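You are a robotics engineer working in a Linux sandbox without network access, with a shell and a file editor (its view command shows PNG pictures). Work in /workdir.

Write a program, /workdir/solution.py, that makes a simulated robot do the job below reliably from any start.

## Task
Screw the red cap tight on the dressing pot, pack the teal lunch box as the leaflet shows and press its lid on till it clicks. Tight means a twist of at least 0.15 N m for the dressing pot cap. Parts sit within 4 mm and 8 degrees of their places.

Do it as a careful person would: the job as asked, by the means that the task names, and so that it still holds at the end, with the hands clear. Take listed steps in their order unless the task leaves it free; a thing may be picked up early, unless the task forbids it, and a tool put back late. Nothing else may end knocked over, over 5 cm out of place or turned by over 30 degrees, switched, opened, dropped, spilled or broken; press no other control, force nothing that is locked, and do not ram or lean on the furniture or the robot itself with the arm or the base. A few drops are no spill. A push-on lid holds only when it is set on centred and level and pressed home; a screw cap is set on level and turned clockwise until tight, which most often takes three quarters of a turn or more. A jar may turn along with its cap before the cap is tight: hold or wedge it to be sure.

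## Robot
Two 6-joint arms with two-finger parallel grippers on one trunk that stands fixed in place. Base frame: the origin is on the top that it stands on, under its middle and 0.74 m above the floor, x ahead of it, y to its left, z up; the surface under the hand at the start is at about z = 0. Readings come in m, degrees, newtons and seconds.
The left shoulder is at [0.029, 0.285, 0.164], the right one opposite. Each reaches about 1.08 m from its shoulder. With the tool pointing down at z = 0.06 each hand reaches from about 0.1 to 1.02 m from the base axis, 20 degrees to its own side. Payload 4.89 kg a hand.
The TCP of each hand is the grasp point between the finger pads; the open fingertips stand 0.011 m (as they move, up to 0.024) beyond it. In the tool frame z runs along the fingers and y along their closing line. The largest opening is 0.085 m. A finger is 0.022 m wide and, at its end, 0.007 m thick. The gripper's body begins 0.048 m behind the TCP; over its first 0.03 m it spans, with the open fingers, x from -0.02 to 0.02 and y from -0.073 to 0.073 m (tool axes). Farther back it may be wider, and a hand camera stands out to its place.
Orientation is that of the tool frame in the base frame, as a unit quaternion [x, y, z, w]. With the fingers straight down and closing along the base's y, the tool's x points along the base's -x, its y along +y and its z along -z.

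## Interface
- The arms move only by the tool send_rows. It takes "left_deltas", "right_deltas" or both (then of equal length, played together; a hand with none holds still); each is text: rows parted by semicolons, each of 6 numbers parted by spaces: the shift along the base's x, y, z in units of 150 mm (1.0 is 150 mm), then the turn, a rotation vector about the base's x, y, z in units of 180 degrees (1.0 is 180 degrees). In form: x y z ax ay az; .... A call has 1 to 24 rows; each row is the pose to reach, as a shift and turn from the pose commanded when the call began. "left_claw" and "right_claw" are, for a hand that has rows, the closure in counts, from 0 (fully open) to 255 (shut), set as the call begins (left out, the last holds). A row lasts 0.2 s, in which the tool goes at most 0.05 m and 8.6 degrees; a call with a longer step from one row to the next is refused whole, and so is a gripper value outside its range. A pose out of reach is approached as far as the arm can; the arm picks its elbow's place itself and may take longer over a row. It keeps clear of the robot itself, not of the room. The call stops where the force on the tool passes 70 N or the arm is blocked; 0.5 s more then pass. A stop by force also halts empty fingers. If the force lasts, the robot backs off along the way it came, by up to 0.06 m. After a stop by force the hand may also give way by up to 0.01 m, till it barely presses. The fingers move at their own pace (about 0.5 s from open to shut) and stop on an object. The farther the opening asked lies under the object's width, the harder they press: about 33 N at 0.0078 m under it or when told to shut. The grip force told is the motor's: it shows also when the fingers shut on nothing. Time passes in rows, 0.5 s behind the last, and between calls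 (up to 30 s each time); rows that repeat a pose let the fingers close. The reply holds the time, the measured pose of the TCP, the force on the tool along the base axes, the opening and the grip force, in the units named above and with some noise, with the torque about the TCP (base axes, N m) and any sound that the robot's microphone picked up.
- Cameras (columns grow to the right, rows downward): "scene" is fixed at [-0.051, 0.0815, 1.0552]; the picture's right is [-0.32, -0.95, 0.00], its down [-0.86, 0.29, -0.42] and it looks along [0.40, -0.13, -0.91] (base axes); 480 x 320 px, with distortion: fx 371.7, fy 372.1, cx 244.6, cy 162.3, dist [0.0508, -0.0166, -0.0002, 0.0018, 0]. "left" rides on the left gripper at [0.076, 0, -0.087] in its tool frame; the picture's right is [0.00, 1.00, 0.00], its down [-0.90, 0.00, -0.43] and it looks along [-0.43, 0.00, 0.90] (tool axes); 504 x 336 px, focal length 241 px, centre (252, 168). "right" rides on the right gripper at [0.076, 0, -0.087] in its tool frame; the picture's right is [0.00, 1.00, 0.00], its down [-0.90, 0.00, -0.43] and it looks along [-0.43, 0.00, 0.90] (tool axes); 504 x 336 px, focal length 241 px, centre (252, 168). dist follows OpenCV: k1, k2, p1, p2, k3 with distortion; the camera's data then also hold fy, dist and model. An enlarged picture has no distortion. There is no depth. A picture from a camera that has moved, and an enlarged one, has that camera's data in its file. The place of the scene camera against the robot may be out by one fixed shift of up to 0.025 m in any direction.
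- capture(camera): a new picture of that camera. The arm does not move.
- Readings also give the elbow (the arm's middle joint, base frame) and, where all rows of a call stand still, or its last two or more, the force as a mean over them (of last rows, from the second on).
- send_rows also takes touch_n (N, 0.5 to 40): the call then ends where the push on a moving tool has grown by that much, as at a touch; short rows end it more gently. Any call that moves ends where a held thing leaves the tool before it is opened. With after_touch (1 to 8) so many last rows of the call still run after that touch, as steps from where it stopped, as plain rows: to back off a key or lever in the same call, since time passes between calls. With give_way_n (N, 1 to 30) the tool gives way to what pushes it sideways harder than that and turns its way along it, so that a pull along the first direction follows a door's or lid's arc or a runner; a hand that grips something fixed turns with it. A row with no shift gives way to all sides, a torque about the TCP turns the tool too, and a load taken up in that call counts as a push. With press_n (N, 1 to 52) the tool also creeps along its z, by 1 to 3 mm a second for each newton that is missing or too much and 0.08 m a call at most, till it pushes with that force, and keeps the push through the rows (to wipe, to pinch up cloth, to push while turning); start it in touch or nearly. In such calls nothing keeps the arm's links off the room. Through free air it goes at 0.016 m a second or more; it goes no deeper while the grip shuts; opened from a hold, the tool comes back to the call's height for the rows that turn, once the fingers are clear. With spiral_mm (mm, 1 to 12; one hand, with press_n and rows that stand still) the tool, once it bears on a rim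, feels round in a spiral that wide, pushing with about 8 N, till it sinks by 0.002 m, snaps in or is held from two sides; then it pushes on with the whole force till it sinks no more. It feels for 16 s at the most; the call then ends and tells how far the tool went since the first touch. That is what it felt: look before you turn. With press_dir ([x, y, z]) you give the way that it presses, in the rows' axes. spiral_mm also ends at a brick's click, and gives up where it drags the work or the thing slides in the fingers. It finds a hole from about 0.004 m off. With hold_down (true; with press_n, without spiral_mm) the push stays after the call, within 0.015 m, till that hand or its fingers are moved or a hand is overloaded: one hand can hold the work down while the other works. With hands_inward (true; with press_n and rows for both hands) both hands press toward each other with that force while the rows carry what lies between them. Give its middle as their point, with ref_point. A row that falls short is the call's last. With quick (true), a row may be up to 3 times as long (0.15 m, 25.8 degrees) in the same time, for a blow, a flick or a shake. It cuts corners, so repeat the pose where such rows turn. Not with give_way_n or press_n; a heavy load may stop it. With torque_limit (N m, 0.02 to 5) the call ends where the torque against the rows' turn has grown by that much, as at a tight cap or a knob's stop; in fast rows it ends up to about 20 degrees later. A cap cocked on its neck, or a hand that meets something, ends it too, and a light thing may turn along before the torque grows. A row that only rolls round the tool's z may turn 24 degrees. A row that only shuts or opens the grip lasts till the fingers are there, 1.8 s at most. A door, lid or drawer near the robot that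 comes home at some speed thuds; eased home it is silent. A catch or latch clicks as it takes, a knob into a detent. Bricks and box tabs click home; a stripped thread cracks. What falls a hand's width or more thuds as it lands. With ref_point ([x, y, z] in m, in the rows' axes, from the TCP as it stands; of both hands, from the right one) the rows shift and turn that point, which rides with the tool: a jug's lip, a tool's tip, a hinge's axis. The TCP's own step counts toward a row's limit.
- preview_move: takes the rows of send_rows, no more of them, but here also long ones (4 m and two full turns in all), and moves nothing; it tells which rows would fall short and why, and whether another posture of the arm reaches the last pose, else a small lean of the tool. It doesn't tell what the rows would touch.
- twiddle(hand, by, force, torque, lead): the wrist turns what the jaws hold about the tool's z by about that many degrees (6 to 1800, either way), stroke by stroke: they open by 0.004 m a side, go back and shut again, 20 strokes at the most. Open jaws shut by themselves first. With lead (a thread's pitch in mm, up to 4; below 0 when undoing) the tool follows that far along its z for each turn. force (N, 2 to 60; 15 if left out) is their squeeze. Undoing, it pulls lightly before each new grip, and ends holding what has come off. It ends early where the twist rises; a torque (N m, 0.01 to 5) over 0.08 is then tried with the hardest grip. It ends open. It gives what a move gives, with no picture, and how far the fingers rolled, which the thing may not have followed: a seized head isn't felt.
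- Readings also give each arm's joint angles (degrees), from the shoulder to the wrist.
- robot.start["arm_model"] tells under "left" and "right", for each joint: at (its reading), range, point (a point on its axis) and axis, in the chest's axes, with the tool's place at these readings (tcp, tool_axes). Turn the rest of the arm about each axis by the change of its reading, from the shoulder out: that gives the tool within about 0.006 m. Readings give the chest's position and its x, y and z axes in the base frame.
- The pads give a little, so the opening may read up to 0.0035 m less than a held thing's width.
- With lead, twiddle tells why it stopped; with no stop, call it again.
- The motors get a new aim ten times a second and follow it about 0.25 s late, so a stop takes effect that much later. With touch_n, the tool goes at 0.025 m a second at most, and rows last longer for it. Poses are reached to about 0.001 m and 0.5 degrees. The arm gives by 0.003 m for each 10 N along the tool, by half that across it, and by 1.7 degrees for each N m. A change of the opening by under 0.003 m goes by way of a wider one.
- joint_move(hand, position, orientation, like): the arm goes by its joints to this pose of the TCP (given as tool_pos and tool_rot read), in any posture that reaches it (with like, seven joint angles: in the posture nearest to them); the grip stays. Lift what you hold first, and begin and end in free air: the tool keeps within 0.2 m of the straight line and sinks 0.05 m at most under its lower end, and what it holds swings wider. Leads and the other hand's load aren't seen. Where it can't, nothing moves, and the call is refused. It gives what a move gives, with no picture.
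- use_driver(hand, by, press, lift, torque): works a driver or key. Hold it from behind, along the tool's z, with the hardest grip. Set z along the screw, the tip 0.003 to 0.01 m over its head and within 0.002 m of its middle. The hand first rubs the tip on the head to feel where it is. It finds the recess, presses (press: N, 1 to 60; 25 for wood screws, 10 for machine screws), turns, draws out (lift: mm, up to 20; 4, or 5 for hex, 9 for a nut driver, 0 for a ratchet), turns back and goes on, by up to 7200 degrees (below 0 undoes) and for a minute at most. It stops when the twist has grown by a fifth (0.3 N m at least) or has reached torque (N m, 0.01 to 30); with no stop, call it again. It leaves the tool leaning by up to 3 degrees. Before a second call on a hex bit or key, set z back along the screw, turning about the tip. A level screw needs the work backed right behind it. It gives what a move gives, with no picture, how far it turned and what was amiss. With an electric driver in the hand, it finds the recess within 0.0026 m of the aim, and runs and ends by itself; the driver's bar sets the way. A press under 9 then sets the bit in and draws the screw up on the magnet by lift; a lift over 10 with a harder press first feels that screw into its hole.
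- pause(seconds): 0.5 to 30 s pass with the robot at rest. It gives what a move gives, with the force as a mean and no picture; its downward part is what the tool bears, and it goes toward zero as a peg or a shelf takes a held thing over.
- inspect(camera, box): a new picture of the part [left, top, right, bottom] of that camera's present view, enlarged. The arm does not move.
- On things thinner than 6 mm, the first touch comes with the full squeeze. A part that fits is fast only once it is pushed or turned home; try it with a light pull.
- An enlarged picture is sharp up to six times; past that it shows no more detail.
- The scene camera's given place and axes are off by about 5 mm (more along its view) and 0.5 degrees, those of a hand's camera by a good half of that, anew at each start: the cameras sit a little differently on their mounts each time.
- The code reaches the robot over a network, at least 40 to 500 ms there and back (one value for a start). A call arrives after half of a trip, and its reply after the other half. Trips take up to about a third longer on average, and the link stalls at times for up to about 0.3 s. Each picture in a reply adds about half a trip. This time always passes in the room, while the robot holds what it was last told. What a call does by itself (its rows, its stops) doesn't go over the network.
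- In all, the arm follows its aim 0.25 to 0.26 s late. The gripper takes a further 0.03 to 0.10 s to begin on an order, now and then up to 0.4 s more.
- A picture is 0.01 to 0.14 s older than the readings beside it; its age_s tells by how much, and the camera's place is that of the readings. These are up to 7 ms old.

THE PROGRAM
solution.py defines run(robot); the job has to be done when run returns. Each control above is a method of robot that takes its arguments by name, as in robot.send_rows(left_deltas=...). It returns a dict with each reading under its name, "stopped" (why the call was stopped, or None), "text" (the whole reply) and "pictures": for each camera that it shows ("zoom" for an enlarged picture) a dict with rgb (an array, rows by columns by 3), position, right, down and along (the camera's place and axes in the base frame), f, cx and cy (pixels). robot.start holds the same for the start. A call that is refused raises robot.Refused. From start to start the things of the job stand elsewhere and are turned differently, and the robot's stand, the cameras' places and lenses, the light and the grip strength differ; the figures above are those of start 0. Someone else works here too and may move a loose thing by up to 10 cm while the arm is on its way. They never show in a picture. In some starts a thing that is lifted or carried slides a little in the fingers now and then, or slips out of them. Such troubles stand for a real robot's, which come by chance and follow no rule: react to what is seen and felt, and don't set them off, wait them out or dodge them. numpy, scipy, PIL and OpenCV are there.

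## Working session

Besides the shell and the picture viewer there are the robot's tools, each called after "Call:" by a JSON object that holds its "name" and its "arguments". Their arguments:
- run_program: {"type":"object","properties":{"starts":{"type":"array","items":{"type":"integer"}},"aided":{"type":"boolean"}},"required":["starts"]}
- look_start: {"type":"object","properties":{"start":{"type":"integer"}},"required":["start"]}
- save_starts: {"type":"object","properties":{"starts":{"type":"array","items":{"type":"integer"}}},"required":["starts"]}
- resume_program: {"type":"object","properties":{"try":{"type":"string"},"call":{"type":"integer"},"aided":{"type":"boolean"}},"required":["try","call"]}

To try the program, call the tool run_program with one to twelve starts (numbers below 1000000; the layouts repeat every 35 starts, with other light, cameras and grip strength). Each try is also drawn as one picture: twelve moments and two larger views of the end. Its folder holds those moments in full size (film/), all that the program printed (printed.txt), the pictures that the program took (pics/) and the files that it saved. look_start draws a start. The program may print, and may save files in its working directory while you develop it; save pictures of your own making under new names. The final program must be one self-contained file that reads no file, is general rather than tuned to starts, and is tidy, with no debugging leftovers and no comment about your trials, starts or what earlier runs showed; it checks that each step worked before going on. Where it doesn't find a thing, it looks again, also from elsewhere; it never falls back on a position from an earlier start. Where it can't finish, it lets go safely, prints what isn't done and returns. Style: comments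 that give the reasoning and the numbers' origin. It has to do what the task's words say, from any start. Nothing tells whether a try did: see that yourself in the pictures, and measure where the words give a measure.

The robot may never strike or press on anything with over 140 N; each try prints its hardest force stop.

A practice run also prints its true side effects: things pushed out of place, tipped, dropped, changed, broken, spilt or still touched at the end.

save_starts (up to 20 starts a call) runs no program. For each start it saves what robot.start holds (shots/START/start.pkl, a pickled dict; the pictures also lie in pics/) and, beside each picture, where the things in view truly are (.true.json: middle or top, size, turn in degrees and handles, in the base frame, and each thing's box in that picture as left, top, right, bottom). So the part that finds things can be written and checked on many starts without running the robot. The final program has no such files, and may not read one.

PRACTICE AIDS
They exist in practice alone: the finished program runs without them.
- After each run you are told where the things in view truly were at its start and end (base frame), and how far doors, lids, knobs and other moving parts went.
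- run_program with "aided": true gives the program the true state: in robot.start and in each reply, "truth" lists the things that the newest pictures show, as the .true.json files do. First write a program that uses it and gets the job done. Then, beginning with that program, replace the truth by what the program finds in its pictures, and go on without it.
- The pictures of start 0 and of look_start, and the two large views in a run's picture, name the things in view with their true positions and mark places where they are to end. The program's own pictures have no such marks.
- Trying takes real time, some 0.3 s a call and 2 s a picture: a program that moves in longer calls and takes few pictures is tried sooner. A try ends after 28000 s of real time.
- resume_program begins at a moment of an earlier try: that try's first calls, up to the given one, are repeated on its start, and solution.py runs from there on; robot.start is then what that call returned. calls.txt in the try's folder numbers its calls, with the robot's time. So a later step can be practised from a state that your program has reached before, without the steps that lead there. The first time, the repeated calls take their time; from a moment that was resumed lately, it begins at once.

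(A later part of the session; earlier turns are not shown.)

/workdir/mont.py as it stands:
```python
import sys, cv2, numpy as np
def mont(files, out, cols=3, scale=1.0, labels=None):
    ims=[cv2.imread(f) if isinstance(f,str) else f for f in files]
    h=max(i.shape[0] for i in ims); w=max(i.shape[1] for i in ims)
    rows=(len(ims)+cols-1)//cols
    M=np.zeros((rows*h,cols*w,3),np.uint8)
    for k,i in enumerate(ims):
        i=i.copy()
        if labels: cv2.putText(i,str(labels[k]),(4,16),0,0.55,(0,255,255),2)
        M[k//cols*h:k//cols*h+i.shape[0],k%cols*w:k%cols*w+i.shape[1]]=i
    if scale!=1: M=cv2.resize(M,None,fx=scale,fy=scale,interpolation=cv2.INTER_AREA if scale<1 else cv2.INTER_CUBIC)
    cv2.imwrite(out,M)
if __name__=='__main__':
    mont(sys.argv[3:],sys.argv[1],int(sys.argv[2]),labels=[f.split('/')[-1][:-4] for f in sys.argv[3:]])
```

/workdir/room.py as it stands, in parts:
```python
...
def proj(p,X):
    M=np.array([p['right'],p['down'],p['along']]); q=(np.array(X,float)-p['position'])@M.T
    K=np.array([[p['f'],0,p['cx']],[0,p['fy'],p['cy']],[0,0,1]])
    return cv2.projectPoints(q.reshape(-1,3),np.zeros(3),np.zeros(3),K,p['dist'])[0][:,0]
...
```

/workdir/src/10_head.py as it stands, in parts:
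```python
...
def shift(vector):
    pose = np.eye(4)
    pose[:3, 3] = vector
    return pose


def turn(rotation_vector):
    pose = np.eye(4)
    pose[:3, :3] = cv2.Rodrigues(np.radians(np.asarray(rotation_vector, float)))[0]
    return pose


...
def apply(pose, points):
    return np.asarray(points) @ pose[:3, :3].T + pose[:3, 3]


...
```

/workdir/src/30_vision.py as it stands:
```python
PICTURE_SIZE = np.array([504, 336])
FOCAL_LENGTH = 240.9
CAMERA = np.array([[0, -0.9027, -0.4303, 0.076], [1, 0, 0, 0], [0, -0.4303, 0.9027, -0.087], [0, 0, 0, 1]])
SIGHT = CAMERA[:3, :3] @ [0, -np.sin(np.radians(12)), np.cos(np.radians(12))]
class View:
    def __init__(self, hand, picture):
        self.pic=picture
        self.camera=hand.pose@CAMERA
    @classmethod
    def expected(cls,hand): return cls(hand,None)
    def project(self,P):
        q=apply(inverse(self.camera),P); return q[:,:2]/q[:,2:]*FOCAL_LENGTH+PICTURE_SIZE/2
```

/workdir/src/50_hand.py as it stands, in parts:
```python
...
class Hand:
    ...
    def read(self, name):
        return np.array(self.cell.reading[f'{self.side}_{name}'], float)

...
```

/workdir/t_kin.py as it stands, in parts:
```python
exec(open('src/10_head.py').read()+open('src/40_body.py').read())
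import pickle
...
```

Call:
{"name": "run_program", "arguments": {"starts": [0,1,2,4,6,7,8,11,13,15,17,20], "aided": true}}

```text
start 0: the program ran to its end; ended at 96 s after 53 calls; force stops 0; side effects: none; picture: runs/009_start0/film.png
truly, at the start (base frame, m): teal lunch box middle [0.278, 0.027, 0.033], turned -94.0 degrees; ice brick middle [0.169, 0.275, 0.015], turned 69.0 degrees; salad tub middle [0.454, 0.272, 0.026], turned 2.0 degrees; chickpea tub middle [0.218, -0.131, 0.034], turned 109.0 degrees; dressing pot middle [0.128, -0.235, 0.021], turned -86.0 degrees; lunch fork middle [0.282, 0.25, 0.02], turned -90.0 degrees; lunch box lid middle [0.371, -0.367, 0.024], turned 177.0 degrees; lunch box leaflet middle [0.559, -0.015, 0.133], turned -93.0 degrees; white lunch box board middle [0.306, 0.25, 0.008], turned -90.0 degrees; grey lunch box board middle [0.306, -0.265, 0.004], turned -90.0 degrees
truly, at the end (base frame, m): teal lunch box middle [0.278, 0.027, 0.033], turned -94.0 degrees; ice brick middle [0.169, 0.211, 0.015], turned 69.0 degrees; salad tub middle [0.46, 0.26, 0.026], turned 0.0 degrees; chickpea tub middle [0.218, -0.131, 0.034], turned 109.0 degrees; dressing pot middle [0.128, -0.235, 0.021], turned -86.0 degrees; lunch fork middle [0.282, 0.25, 0.02], turned -90.0 degrees; dressing pot cap middle [0.075, -0.281, 0.007], turned -86.0 degrees; lunch box lid middle [0.371, -0.367, 0.024], turned 177.0 degrees; white lunch box board middle [0.306, 0.25, 0.008], turned -90.0 degrees; grey lunch box board middle [0.306, -0.265, 0.004], turned -90.0 degrees; lunch box leaflet middle [0.559, -0.015, 0.133], turned -93.0 degrees
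real 147 24 pics

start 1: the program ran to its end; ended at 94 s after 53 calls; force stops 0; side effects: none; picture: runs/009_start1/film.png
truly, at the start (base frame, m): teal lunch box middle [0.204, 0.092, 0.033], turned -174.0 degrees; ice brick middle [0.381, 0.203, 0.012], turned -132.0 degrees; salad tub middle [0.448, 0.412, 0.028], turned -124.0 degrees; chickpea tub middle [0.299, -0.03, 0.033], turned -8.0 degrees; dressing pot middle [0.154, -0.031, 0.028], turned -141.0 degrees; lunch fork middle [0.333, 0.353, 0.02], turned -89.0 degrees; dressing pot cap middle [0.236, -0.163, 0.015], turned -105.0 degrees; lunch box lid middle [0.428, -0.242, 0.025], turned 94.0 degrees; lunch box leaflet middle [0.606, 0.1, 0.133], turned -90.0 degrees; grey lunch box board middle [0.356, -0.165, 0.004], turned -90.0 degrees; white lunch box board middle [0.357, 0.353, 0.008], turned -89.0 degrees
truly, at the end (base frame, m): teal lunch box middle [0.204, 0.092, 0.033], turned -174.0 degrees; ice brick middle [0.381, 0.203, 0.012], turned -132.0 degrees; salad tub middle [0.448, 0.412, 0.028], turned -124.0 degrees; chickpea tub middle [0.299, -0.03, 0.033], turned -8.0 degrees; dressing pot middle [0.154, -0.031, 0.028], turned -141.0 degrees; lunch fork middle [0.333, 0.353, 0.02], turned -89.0 degrees; dressing pot cap middle [0.236, -0.163, 0.015], turned -105.0 degrees; lunch box lid middle [0.428, -0.242, 0.025], turned 94.0 degrees; white lunch box board middle [0.357, 0.353, 0.008], turned -89.0 degrees; grey lunch box board middle [0.356, -0.165, 0.004], turned -90.0 degrees; lunch box leaflet middle [0.606, 0.1, 0.133], turned -90.0 degrees
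real 122 24 pics

start 2: the program ran to its end; ended at 85 s after 55 calls; force stops 0; side effects: none; picture: runs/009_start2/film.png
truly, at the start (base frame, m): teal lunch box middle [0.372, 0.114, 0.033], turned -87.0 degrees; ice brick middle [0.21, 0.325, 0.014], turned -179.0 degrees; salad tub middle [0.463, 0.439, 0.028], turned -179.0 degrees; chickpea tub middle [0.195, 0.053, 0.028], turned 59.0 degrees; dressing pot middle [0.208, -0.237, 0.032], turned 171.0 degrees; lunch fork middle [0.33, 0.363, 0.02], turned -89.0 degrees; dressing pot cap middle [0.211, -0.08, 0.012], turned 180.0 degrees; lunch box lid middle [0.384, -0.123, 0.026], turned 87.0 degrees; lunch box leaflet middle [0.606, 0.082, 0.133], turned -88.0 degrees; white lunch box board middle [0.354, 0.364, 0.008], turned -89.0 degrees; grey lunch box board middle [0.356, -0.165, 0.004], turned -90.0 degrees
truly, at the end (base frame, m): teal lunch box middle [0.372, 0.114, 0.033], turned -87.0 degrees; ice brick middle [0.21, 0.325, 0.014], turned -179.0 degrees; salad tub middle [0.463, 0.439, 0.028], turned -179.0 degrees; chickpea tub middle [0.195, 0.053, 0.028], turned 59.0 degrees; dressing pot middle [0.208, -0.237, 0.032], turned 171.0 degrees; lunch fork middle [0.33, 0.363, 0.02], turned -89.0 degrees; dressing pot cap middle [0.211, -0.08, 0.012], turned 180.0 degrees; lunch box lid middle [0.384, -0.123, 0.026], turned 87.0 degrees; white lunch box board middle [0.354, 0.364, 0.008], turned -89.0 degrees; grey lunch box board middle [0.356, -0.165, 0.004], turned -90.0 degrees; lunch box leaflet middle [0.606, 0.082, 0.133], turned -88.0 degrees
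real 122 24 pics

start 4: the program ran to its end; ended at 82 s after 54 calls; force stops 0; side effects: none; picture: runs/009_start4/film.png
truly, at the start (base frame, m): teal lunch box middle [0.183, -0.012, 0.033], turned -9.0 degrees; ice brick middle [0.096, 0.162, 0.008], turned 12.0 degrees; salad tub middle [0.381, 0.145, 0.028], turned 96.0 degrees; chickpea tub middle [0.408, -0.044, 0.028], turned -118.0 degrees; dressing pot middle [0.006, -0.256, 0.028], turned 148.0 degrees; lunch fork middle [0.282, 0.2, 0.02], turned -90.0 degrees; dressing pot cap middle [0.228, -0.338, 0.015], turned 63.0 degrees; lunch box lid middle [0.344, -0.337, 0.026], turned -91.0 degrees; lunch box leaflet middle [0.573, -0.072, 0.133], turned -90.0 degrees; grey lunch box board middle [0.304, -0.336, 0.004], turned -91.0 degrees; white lunch box board middle [0.306, 0.2, 0.008], turned -90.0 degrees
truly, at the end (base frame, m): teal lunch box middle [0.183, -0.012, 0.033], turned -9.0 degrees; ice brick middle [0.096, 0.162, 0.008], turned 12.0 degrees; salad tub middle [0.381, 0.145, 0.028], turned 96.0 degrees; chickpea tub middle [0.408, -0.044, 0.028], turned -118.0 degrees; dressing pot middle [0.006, -0.256, 0.028], turned 148.0 degrees; lunch fork middle [0.282, 0.2, 0.02], turned -90.0 degrees; dressing pot cap middle [0.228, -0.338, 0.015], turned 63.0 degrees; lunch box lid middle [0.344, -0.337, 0.026], turned -91.0 degrees; white lunch box board middle [0.306, 0.2, 0.008], turned -90.0 degrees; grey lunch box board middle [0.304, -0.336, 0.004], turned -91.0 degrees; lunch box leaflet middle [0.573, -0.072, 0.133], turned -90.0 degrees
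real 118 24 pics

start 6: the program ran to its end; ended at 84 s after 52 calls; force stops 0; side effects: none; picture: runs/009_start6/film.png
truly, at the start (base frame, m): teal lunch box middle [0.344, 0.002, 0.033], turned -87.0 degrees; ice brick middle [0.231, 0.185, 0.016], turned -69.0 degrees; salad tub middle [0.438, 0.327, 0.028], turned -172.0 degrees; chickpea tub middle [0.175, 0.03, 0.028], turned 32.0 degrees; dressing pot middle [0.211, -0.279, 0.033], turned 143.0 degrees; lunch fork middle [0.332, 0.269, 0.02], turned -85.0 degrees; dressing pot cap middle [0.242, -0.37, 0.015], turned 158.0 degrees; lunch box lid middle [0.418, -0.342, 0.026], turned 83.0 degrees; lunch box leaflet middle [0.606, 0.0, 0.133], turned -90.0 degrees; white lunch box board middle [0.356, 0.271, 0.008], turned -85.0 degrees
truly, at the end (base frame, m): teal lunch box middle [0.344, 0.002, 0.033], turned -87.0 degrees; ice brick middle [0.231, 0.185, 0.016], turned -69.0 degrees; salad tub middle [0.438, 0.327, 0.028], turned -172.0 degrees; chickpea tub middle [0.175, 0.03, 0.028], turned 32.0 degrees; dressing pot middle [0.211, -0.279, 0.033], turned 143.0 degrees; lunch fork middle [0.332, 0.269, 0.02], turned -85.0 degrees; dressing pot cap middle [0.242, -0.37, 0.015], turned 158.0 degrees; lunch box lid middle [0.418, -0.342, 0.026], turned 83.0 degrees; white lunch box board middle [0.356, 0.271, 0.008], turned -85.0 degrees; grey lunch box board middle [0.356, -0.265, 0.004], turned -90.0 degrees; lunch box leaflet middle [0.606, 0.0, 0.133], turned -90.0 degrees
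real 117 24 pics

start 7: the program ran to its end; ended at 84 s after 48 calls; force stops 0; side effects: none; picture: runs/009_start7/film.png
truly, at the start (base frame, m): teal lunch box middle [0.28, -0.067, 0.033], turned -87.0 degrees; ice brick middle [0.11, 0.086, 0.014], turned 172.0 degrees; salad tub middle [0.396, 0.216, 0.027], turned -69.0 degrees; chickpea tub middle [0.208, -0.495, 0.032], turned 111.0 degrees; dressing pot middle [0.244, -0.287, 0.036], turned 41.0 degrees; dressing pot cap middle [0.036, -0.19, 0.007], turned 29.0 degrees; lunch box lid middle [0.404, -0.331, 0.026], turned 82.0 degrees; lunch box leaflet middle [0.609, -0.062, 0.133], turned -90.0 degrees; grey lunch box board middle [0.356, -0.365, 0.004], turned -90.0 degrees
truly, at the end (base frame, m): teal lunch box middle [0.28, -0.067, 0.033], turned -87.0 degrees; ice brick middle [0.11, 0.086, 0.014], turned 172.0 degrees; salad tub middle [0.396, 0.216, 0.027], turned -69.0 degrees; chickpea tub middle [0.208, -0.495, 0.032], turned 111.0 degrees; dressing pot middle [0.244, -0.287, 0.036], turned 41.0 degrees; lunch fork middle [0.233, 0.168, 0.02], turned -91.0 degrees; dressing pot cap middle [0.036, -0.19, 0.007], turned 29.0 degrees; lunch box lid middle [0.404, -0.331, 0.026], turned 82.0 degrees; white lunch box board middle [0.257, 0.167, 0.008], turned -91.0 degrees; grey lunch box board middle [0.356, -0.365, 0.004], turned -90.0 degrees; lunch box leaflet middle [0.609, -0.062, 0.133], turned -90.0 degrees
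ice brick 19 there is no clear way for the left hand
FELL right [ 0.242 -0.329  0.146] [ 0.239 -0.315  0.146] [-10.8 -50.5   0.  147.2  96.7  92.5  89.1] [0.014 0.078] [0.326] ['time: 69.7', "right hand out of reach, approached as far as the arm can: row 5 (row 5: the arm would meet the robot's body; short by 0.013 m and 2.0 degrees)", "right joints allow a turn about the tool's z of: [0.0, -260.0]"]
dressing pot 49 the right hand did not get through: it fell short
FELL right [ 0.242 -0.329  0.146] [ 0.239 -0.315  0.146] [-11.1 -50.6   0.  147.3  96.6  92.3  88.9] [0.014 0.078] [0.326] ['time: 70.9', "right hand out of reach, approached as far as the arm can: row 1 (row 1: the arm would meet the robot's body; short by 0.014 m and 2.0 degrees)", "right joints allow a turn about the tool's z of: [0.0, -260.0]"]
dressing pot 49 the right hand did not get through: it fell short
FELL right [ 0.242 -0.329  0.146] [ 0.059 -0.21   0.11 ] [-11.1 -50.6   0.  147.3  96.6  92.3  88.9] [0.014 0.078] [0.326] ['time: 72.0', "right hand out of reach, approached as far as the arm can: row 1 (row 1: the arm would meet the robot's body; short by 0.026 m and 7.0 degrees)", "right joints allow a turn about the tool's z of: [0.0, -260.0]"]
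dressing pot cap 45 the right hand did not get through: it fell short
FELL right [ 0.242 -0.329  0.146] [ 0.059 -0.21   0.11 ] [-11.1 -50.6   0.  147.3  96.6  92.3  88.9] [0.014 0.078] [0.326] ['time: 73.1', "right hand out of reach, approached as far as the arm can: row 1 (row 1: the arm would meet the robot's body; short by 0.025 m and 7.0 degrees)", "right joints allow a turn about the tool's z of: [0.0, -260.0]"]
dressing pot cap 45 the right hand did not get through: it fell short
real 117 19 pics

start 8: the program ran to its end; ended at 86 s after 53 calls; force stops 0; side effects: none; picture: runs/009_start8/film.png
truly, at the start (base frame, m): teal lunch box middle [0.217, 0.039, 0.033], turned -179.0 degrees; ice brick middle [0.216, 0.336, 0.015], turned 110.0 degrees; salad tub middle [0.456, 0.34, 0.028], turned -169.0 degrees; chickpea tub middle [0.401, -0.044, 0.028], turned 50.0 degrees; dressing pot middle [0.115, -0.083, 0.028], turned 13.0 degrees; lunch fork middle [0.332, 0.25, 0.02], turned -90.0 degrees; dressing pot cap middle [0.204, -0.293, 0.012], turned 11.0 degrees; lunch box lid middle [0.388, -0.302, 0.026], turned -92.0 degrees; lunch box leaflet middle [0.6, -0.04, 0.133], turned -89.0 degrees; grey lunch box board middle [0.348, -0.301, 0.004], turned -92.0 degrees; white lunch box board middle [0.356, 0.25, 0.008], turned -90.0 degrees
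truly, at the end (base frame, m): teal lunch box middle [0.217, 0.039, 0.033], turned -179.0 degrees; ice brick middle [0.216, 0.336, 0.015], turned 110.0 degrees; salad tub middle [0.456, 0.34, 0.028], turned -169.0 degrees; chickpea tub middle [0.401, -0.044, 0.028], turned 50.0 degrees; dressing pot middle [0.115, -0.083, 0.028], turned 13.0 degrees; lunch fork middle [0.332, 0.25, 0.02], turned -90.0 degrees; dressing pot cap middle [0.204, -0.293, 0.012], turned 11.0 degrees; lunch box lid middle [0.388, -0.302, 0.026], turned -92.0 degrees; white lunch box board middle [0.356, 0.25, 0.008], turned -90.0 degrees; grey lunch box board middle [0.348, -0.301, 0.004], turned -92.0 degrees; lunch box leaflet middle [0.6, -0.04, 0.133], turned -89.0 degrees
real 118 24 pics

start 11: the program ran to its end; ended at 77 s after 50 calls; force stops 0; side effects: none; picture: runs/009_start11/film.png
truly, at the start (base frame, m): teal lunch box middle [0.378, -0.007, 0.033], turned 59.0 degrees; ice brick middle [0.113, 0.185, 0.012], turned -125.0 degrees; salad tub middle [0.418, 0.302, 0.028], turned 19.0 degrees; chickpea tub middle [0.129, -0.257, 0.028], turned 119.0 degrees; dressing pot middle [0.259, -0.431, 0.021], turned -2.0 degrees; lunch fork middle [0.273, 0.266, 0.02], turned -96.0 degrees; dressing pot cap middle [0.223, -0.158, 0.012], turned -167.0 degrees; lunch box lid middle [0.396, -0.265, 0.026], turned -90.0 degrees; lunch box leaflet middle [0.62, -0.022, 0.133], turned -90.0 degrees; white lunch box board middle [0.297, 0.263, 0.008], turned -96.0 degrees; grey lunch box board middle [0.356, -0.265, 0.004], turned -90.0 degrees
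truly, at the end (base frame, m): teal lunch box middle [0.378, -0.007, 0.033], turned 59.0 degrees; ice brick middle [0.113, 0.185, 0.012], turned -125.0 degrees; salad tub middle [0.418, 0.302, 0.028], turned 19.0 degrees; chickpea tub middle [0.129, -0.257, 0.028], turned 119.0 degrees; dressing pot middle [0.259, -0.431, 0.021], turned -2.0 degrees; lunch fork middle [0.273, 0.266, 0.02], turned -96.0 degrees; dressing pot cap middle [0.223, -0.158, 0.012], turned -167.0 degrees; lunch box lid middle [0.396, -0.265, 0.026], turned -90.0 degrees; white lunch box board middle [0.297, 0.263, 0.008], turned -96.0 degrees; grey lunch box board middle [0.356, -0.265, 0.004], turned -90.0 degrees; lunch box leaflet middle [0.62, -0.022, 0.133], turned -90.0 degrees
ice brick 18 there is no clear way for the left hand
real 111 23 pics

start 13: the program ran to its end; ended at 89 s after 52 calls; force stops 0; side effects: none; picture: runs/009_start13/film.png
truly, at the start (base frame, m): teal lunch box middle [0.345, 0.026, 0.033], turned -88.0 degrees; ice brick middle [0.346, 0.2, 0.016], turned 6.0 degrees; salad tub middle [0.367, 0.335, 0.028], turned -60.0 degrees; chickpea tub middle [0.231, -0.273, 0.036], turned 1.0 degrees; dressing pot middle [0.176, -0.029, 0.028], turned -154.0 degrees; lunch fork middle [0.255, 0.282, 0.02], turned -94.0 degrees; dressing pot cap middle [0.254, -0.39, 0.014], turned -178.0 degrees; lunch box lid middle [0.396, -0.265, 0.026], turned -90.0 degrees; lunch box leaflet middle [0.605, -0.059, 0.133], turned -89.0 degrees; grey lunch box board middle [0.356, -0.265, 0.004], turned -90.0 degrees; white lunch box board middle [0.278, 0.28, 0.008], turned -94.0 degrees
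truly, at the end (base frame, m): teal lunch box middle [0.345, 0.026, 0.033], turned -88.0 degrees; ice brick middle [0.346, 0.2, 0.016], turned 6.0 degrees; salad tub middle [0.367, 0.335, 0.028], turned -60.0 degrees; chickpea tub middle [0.231, -0.273, 0.036], turned 1.0 degrees; dressing pot middle [0.176, -0.029, 0.028], turned -154.0 degrees; lunch fork middle [0.255, 0.282, 0.02], turned -94.0 degrees; dressing pot cap middle [0.254, -0.39, 0.014], turned -178.0 degrees; lunch box lid middle [0.396, -0.265, 0.026], turned -90.0 degrees; white lunch box board middle [0.278, 0.28, 0.008], turned -94.0 degrees; grey lunch box board middle [0.356, -0.265, 0.004], turned -90.0 degrees; lunch box leaflet middle [0.605, -0.059, 0.133], turned -89.0 degrees
real 119 24 pics

start 15: the program ran to its end; ended at 75 s after 51 calls; force stops 0; side effects: none; picture: runs/009_start15/film.png
truly, at the start (base frame, m): teal lunch box middle [0.208, -0.101, 0.033], turned -3.0 degrees; ice brick middle [0.22, 0.241, 0.015], turned 26.0 degrees; salad tub middle [0.496, 0.209, 0.027], turned -120.0 degrees; chickpea tub middle [0.409, -0.09, 0.028], turned -105.0 degrees; dressing pot middle [0.334, -0.221, 0.032], turned 13.0 degrees; lunch fork middle [0.332, 0.15, 0.02], turned -90.0 degrees; dressing pot cap middle [0.143, -0.224, 0.007], turned 134.0 degrees; lunch box lid middle [0.407, -0.469, 0.026], turned 76.0 degrees; lunch box leaflet middle [0.606, -0.1, 0.133], turned -90.0 degrees; white lunch box board middle [0.356, 0.15, 0.008], turned -90.0 degrees; grey lunch box board middle [0.359, -0.361, 0.004], turned -89.0 degrees
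truly, at the end (base frame, m): teal lunch box middle [0.208, -0.101, 0.033], turned -3.0 degrees; ice brick middle [0.22, 0.241, 0.015], turned 26.0 degrees; salad tub middle [0.496, 0.209, 0.027], turned -120.0 degrees; chickpea tub middle [0.409, -0.09, 0.028], turned -105.0 degrees; dressing pot middle [0.334, -0.221, 0.032], turned 13.0 degrees; lunch fork middle [0.332, 0.15, 0.02], turned -90.0 degrees; dressing pot cap middle [0.143, -0.224, 0.007], turned 134.0 degrees; lunch box lid middle [0.407, -0.469, 0.026], turned 76.0 degrees; white lunch box board middle [0.356, 0.15, 0.008], turned -90.0 degrees; grey lunch box board middle [0.359, -0.361, 0.004], turned -89.0 degrees; lunch box leaflet middle [0.606, -0.1, 0.133], turned -90.0 degrees
real 108 24 pics

start 17: the program ran to its end; ended at 95 s after 53 calls; force stops 0; side effects: none; picture: runs/009_start17/film.png
truly, at the start (base frame, m): teal lunch box middle [0.375, 0.114, 0.033], turned 131.0 degrees; ice brick middle [0.132, 0.077, 0.008], turned -26.0 degrees; salad tub middle [0.391, 0.443, 0.028], turned -140.0 degrees; chickpea tub middle [0.197, -0.072, 0.033], turned 41.0 degrees; dressing pot middle [0.176, -0.164, 0.021], turned -84.0 degrees; lunch fork middle [0.286, 0.37, 0.02], turned -92.0 degrees; dressing pot cap middle [0.244, -0.326, 0.007], turned 99.0 degrees; lunch box lid middle [0.396, -0.147, 0.026], turned -87.0 degrees; lunch box leaflet middle [0.609, 0.123, 0.133], turned -90.0 degrees; grey lunch box board middle [0.356, -0.149, 0.004], turned -87.0 degrees
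truly, at the end (base frame, m): teal lunch box middle [0.375, 0.114, 0.033], turned 131.0 degrees; ice brick middle [0.132, 0.077, 0.008], turned -26.0 degrees; salad tub middle [0.391, 0.443, 0.028], turned -140.0 degrees; chickpea tub middle [0.111, -0.03, 0.028], turned 34.0 degrees; dressing pot middle [0.176, -0.164, 0.021], turned -84.0 degrees; lunch fork middle [0.286, 0.37, 0.02], turned -92.0 degrees; dressing pot cap middle [0.244, -0.326, 0.007], turned 99.0 degrees; lunch box lid middle [0.396, -0.147, 0.026], turned -87.0 degrees; white lunch box board middle [0.31, 0.37, 0.008], turned -92.0 degrees; grey lunch box board middle [0.356, -0.149, 0.004], turned -87.0 degrees; lunch box leaflet middle [0.609, 0.123, 0.133], turned -90.0 degrees
real 125 24 pics

start 20: the program ran to its end; ended at 80 s after 52 calls; force stops 0; side effects: none; picture: runs/009_start20/film.png
truly, at the start (base frame, m): teal lunch box middle [0.25, -0.032, 0.033], turned 87.0 degrees; ice brick middle [0.226, 0.177, 0.016], turned 43.0 degrees; salad tub middle [0.455, 0.349, 0.028], turned -173.0 degrees; chickpea tub middle [0.396, 0.031, 0.028], turned -164.0 degrees; dressing pot middle [0.442, -0.065, 0.028], turned -114.0 degrees; lunch fork middle [0.329, 0.248, 0.02], turned -86.0 degrees; dressing pot cap middle [0.228, -0.389, 0.015], turned -146.0 degrees; lunch box lid middle [0.394, -0.298, 0.026], turned -86.0 degrees; lunch box leaflet middle [0.606, 0.0, 0.133], turned -90.0 degrees; grey lunch box board middle [0.354, -0.301, 0.004], turned -86.0 degrees; white lunch box board middle [0.352, 0.25, 0.008], turned -86.0 degrees
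truly, at the end (base frame, m): teal lunch box middle [0.25, -0.032, 0.033], turned 87.0 degrees; ice brick middle [0.226, 0.177, 0.016], turned 43.0 degrees; salad tub middle [0.455, 0.349, 0.028], turned -173.0 degrees; chickpea tub middle [0.396, 0.031, 0.028], turned -164.0 degrees; dressing pot middle [0.442, -0.065, 0.028], turned -114.0 degrees; lunch fork middle [0.329, 0.248, 0.02], turned -86.0 degrees; dressing pot cap middle [0.228, -0.389, 0.015], turned -146.0 degrees; lunch box lid middle [0.394, -0.298, 0.026], turned -86.0 degrees; white lunch box board middle [0.352, 0.25, 0.008], turned -86.0 degrees; grey lunch box board middle [0.354, -0.301, 0.004], turned -86.0 degrees; lunch box leaflet middle [0.606, 0.0, 0.133], turned -90.0 degrees
real 115 24 pics
```

```bash
cd /workdir; for d in runs/009_start*; do cp $d/data.pkl data/c${d##*start}.pkl; done; cat > t_col.py <<'E'
import pickle,glob,numpy as np,cv2
from mont import *
ims=[];lab=[]
for i in (1,2,4,6,7,8,11,13,15,17,20,0):
    d=pickle.load(open(f'data/c{i}.pkl','rb'))
    for l in d['log'][:2]: ims.append(l['pic']['rgb'][:,:,::-1]); lab.append(f"{i} {l['hand']}")
mont(ims,'v/a.png',4,0.8,labels=lab)
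E
python3 t_col.py
```

```text
(no output)
```

View /workdir/v/a.png

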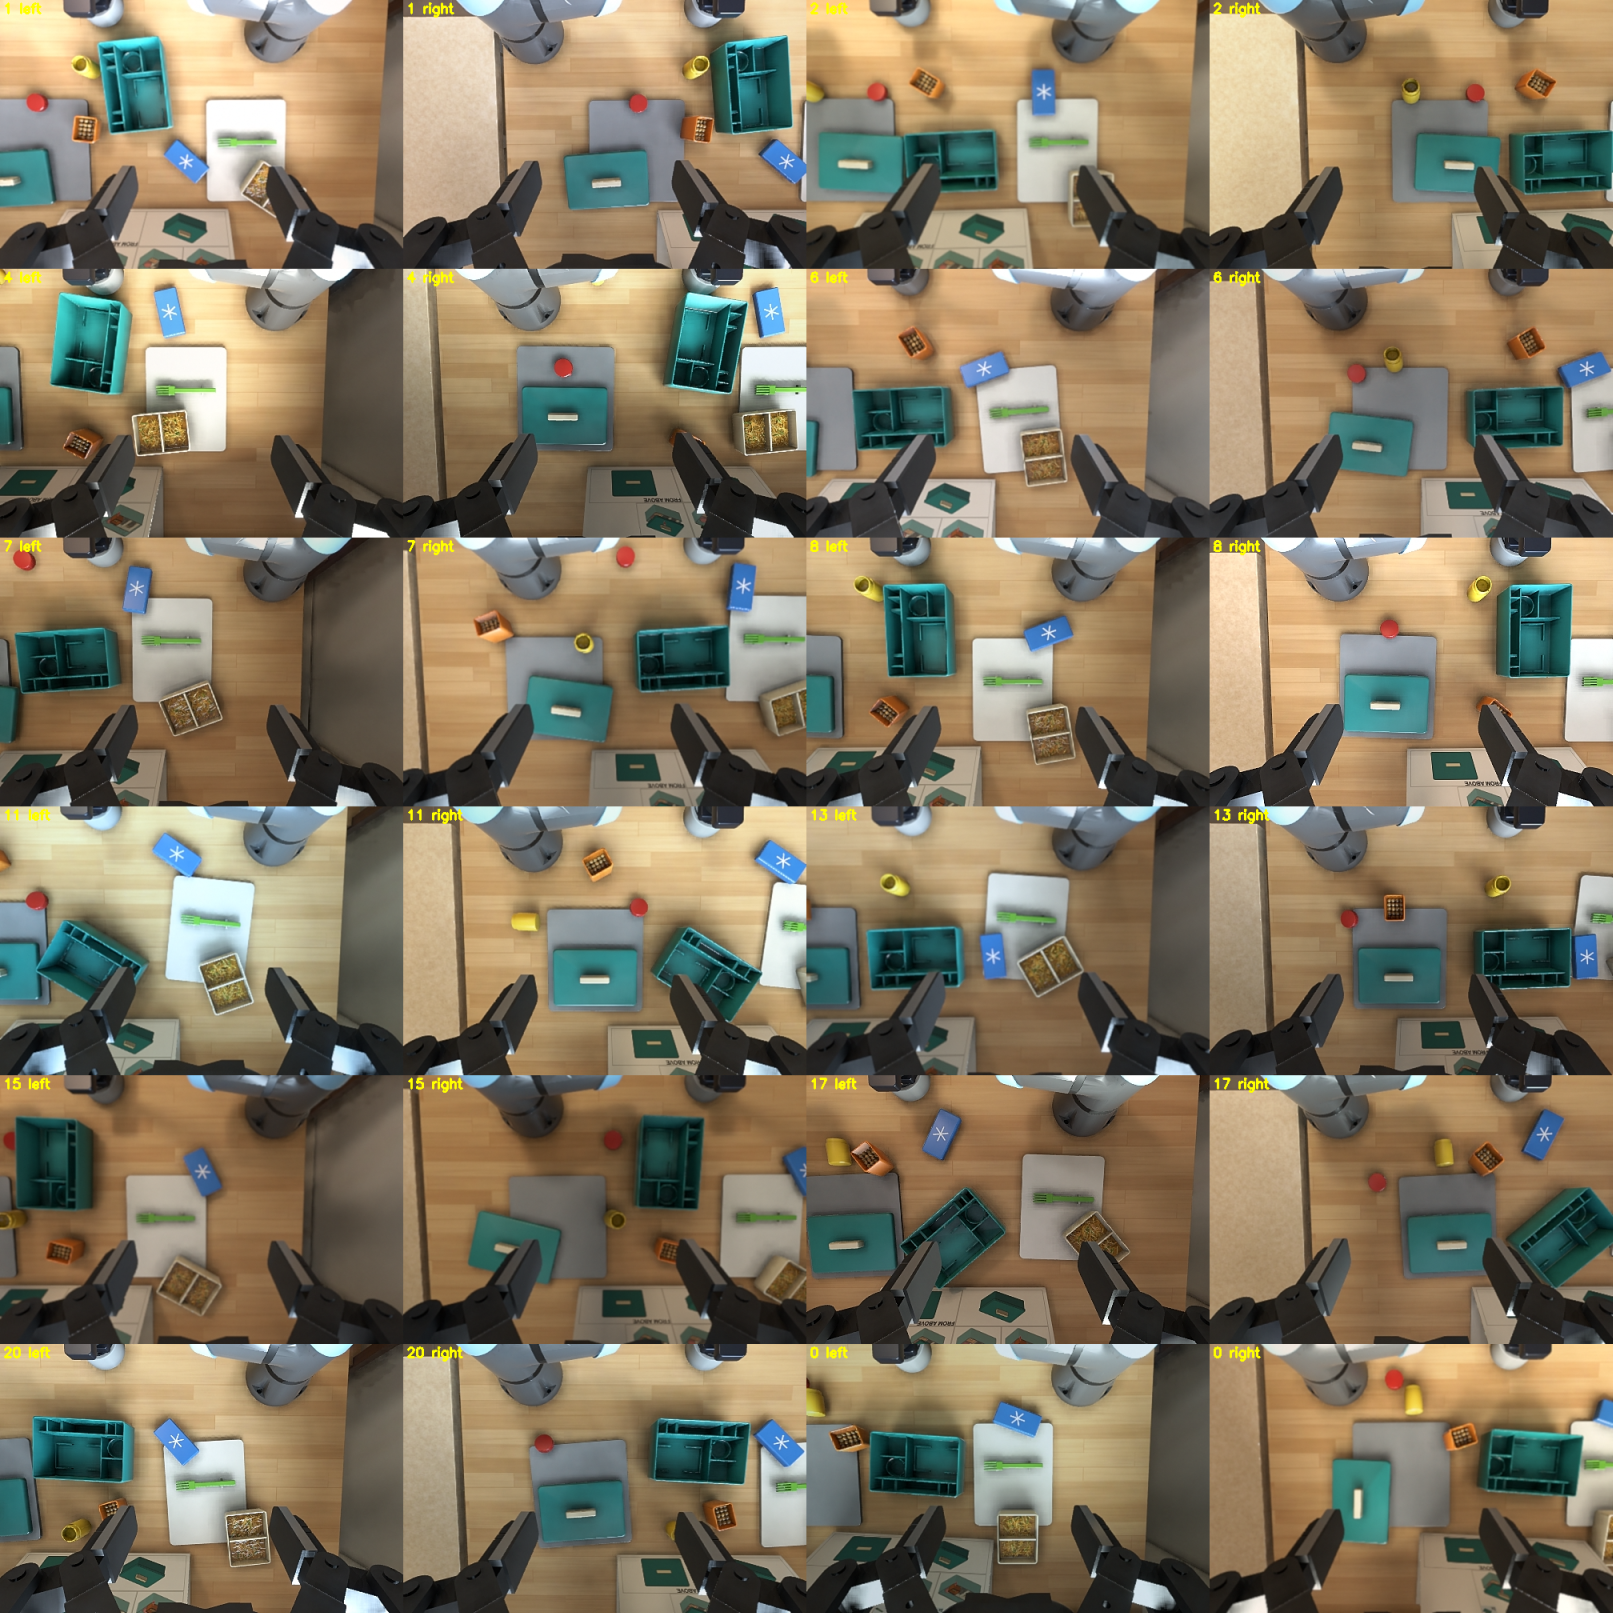

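```bash
cd /workdir; cat > t_col.py <<'E'
exec(open('src/10_head.py').read()+open('src/30_vision.py').read())
import pickle
from mont import *
def proj(l,P):
    p=l['pic']; M=np.array([p['right'],p['down'],p['along']]); q=(P-p['position'])@M.T; return q[:,:2]/q[:,2:]*p['f']+[p['cx'],p['cy']]
canvas=np.zeros((500,1440,3),np.uint8)
col={'ice':(255,100,0),'chi':(0,120,255),'dressing pot':(0,255,255),'cap':(0,0,255),'for':(0,255,0),'lid':(255,255,0),'sal':(255,0,255)}
rng=np.random.default_rng(0)
def plot(px,c,n=120):
    px=px[rng.choice(len(px),n)]
    hsv=cv2.cvtColor(px[None].astype(np.float32),cv2.COLOR_RGB2HSV)[0]
    for h,s,v in hsv:
        h=(h+30)%360
        if h<288: canvas[int(499-s*499),int(h*5)]=c
for i in (1,2,4,6,7,8,11,13,15,17,20,0):
    d=pickle.load(open(f'data/c{i}.pkl','rb')); gain={}
    for l in d['log']:
        rgb=cv2.GaussianBlur(l['pic']['rgb'].astype(np.float32),(0,0),1)
        hsv=cv2.cvtColor(rgb,cv2.COLOR_RGB2HSV)
        m=(hsv[...,0]>10)&(hsv[...,0]<60)&(hsv[...,1]>0.25)&(hsv[...,2]>50)&(hsv[...,2]<250)
        if l['hand'] not in gain:
            m[:,:110]=0; m[:,-110:]=0
            w=np.median(rgb[m]/rgb[m][:,1:2],0); gain[l['hand']]=np.array([1.36,1,0.66])/w; print(i,l['hand'],w.round(2),end=' | ')
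        rgb=rgb*gain[l['hand']]; n=l['name']
        if n=='survey': plot(rgb[m],(120,120,120),400)
        elif n!='cal':
            t=l['truth']; s=np.array(t['size'])/2*0.75
            if n=='lunch fork': s[1]=0.003
            P=apply(shift(t['centre'])@turn(Z*t['yaw']),rng.uniform(-1,1,(2000,3))*s*(0.75 if 'pot' in n else 1)); uv=proj(l,P).astype(int).clip(0,[503,335])
            k=[k for k in col if k in n][-1]
            if k!='sal': plot(rgb[uv[:,1],uv[:,0]],col[k],300)
            plot(rgb[:20].reshape(-1,3),(200,200,200),60)
for h in range(-30,258,10): cv2.putText(canvas,str(h),((h+30)*5,495),0,0.35,(255,255,255))
for s in range(10): cv2.putText(canvas,str(s/10),(0,499-s*50),0,0.35,(255,255,255))
cv2.imwrite('v/a.png',canvas)
E
python3 t_col.py
```

```text
1 left [1.25 1.   0.73] | 1 right [1.22 1.   0.75] | 2 left [1.24 1.   0.68] | 2 right [1.25 1.   0.67] | 4 left [1.26 1.   0.68] | 4 right [1.2  1.   0.71] | 6 left [1.26 1.   0.71] | 6 right [1.27 1.   0.7 ] | 7 left [1.3  1.   0.66] | 7 right [1.24 1.   0.69] | 8 left [1.23 1.   0.69] | 8 right [1.24 1.   0.71] | 11 left [1.08 1.   0.76] | 11 right [1.19 1.   0.71] | 13 left [1.23 1.   0.72] | 13 right [1.23 1.   0.71] | 15 left [1.34 1.   0.65] | 15 right [1.33 1.   0.64] | 17 left [1.33 1.   0.68] | 17 right [1.3  1.   0.68] | 20 left [1.18 1.   0.72] | 20 right [1.19 1.   0.71] | 0 left [1.15 1.   0.71] | 0 right [1.3  1.   0.65] | 
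```

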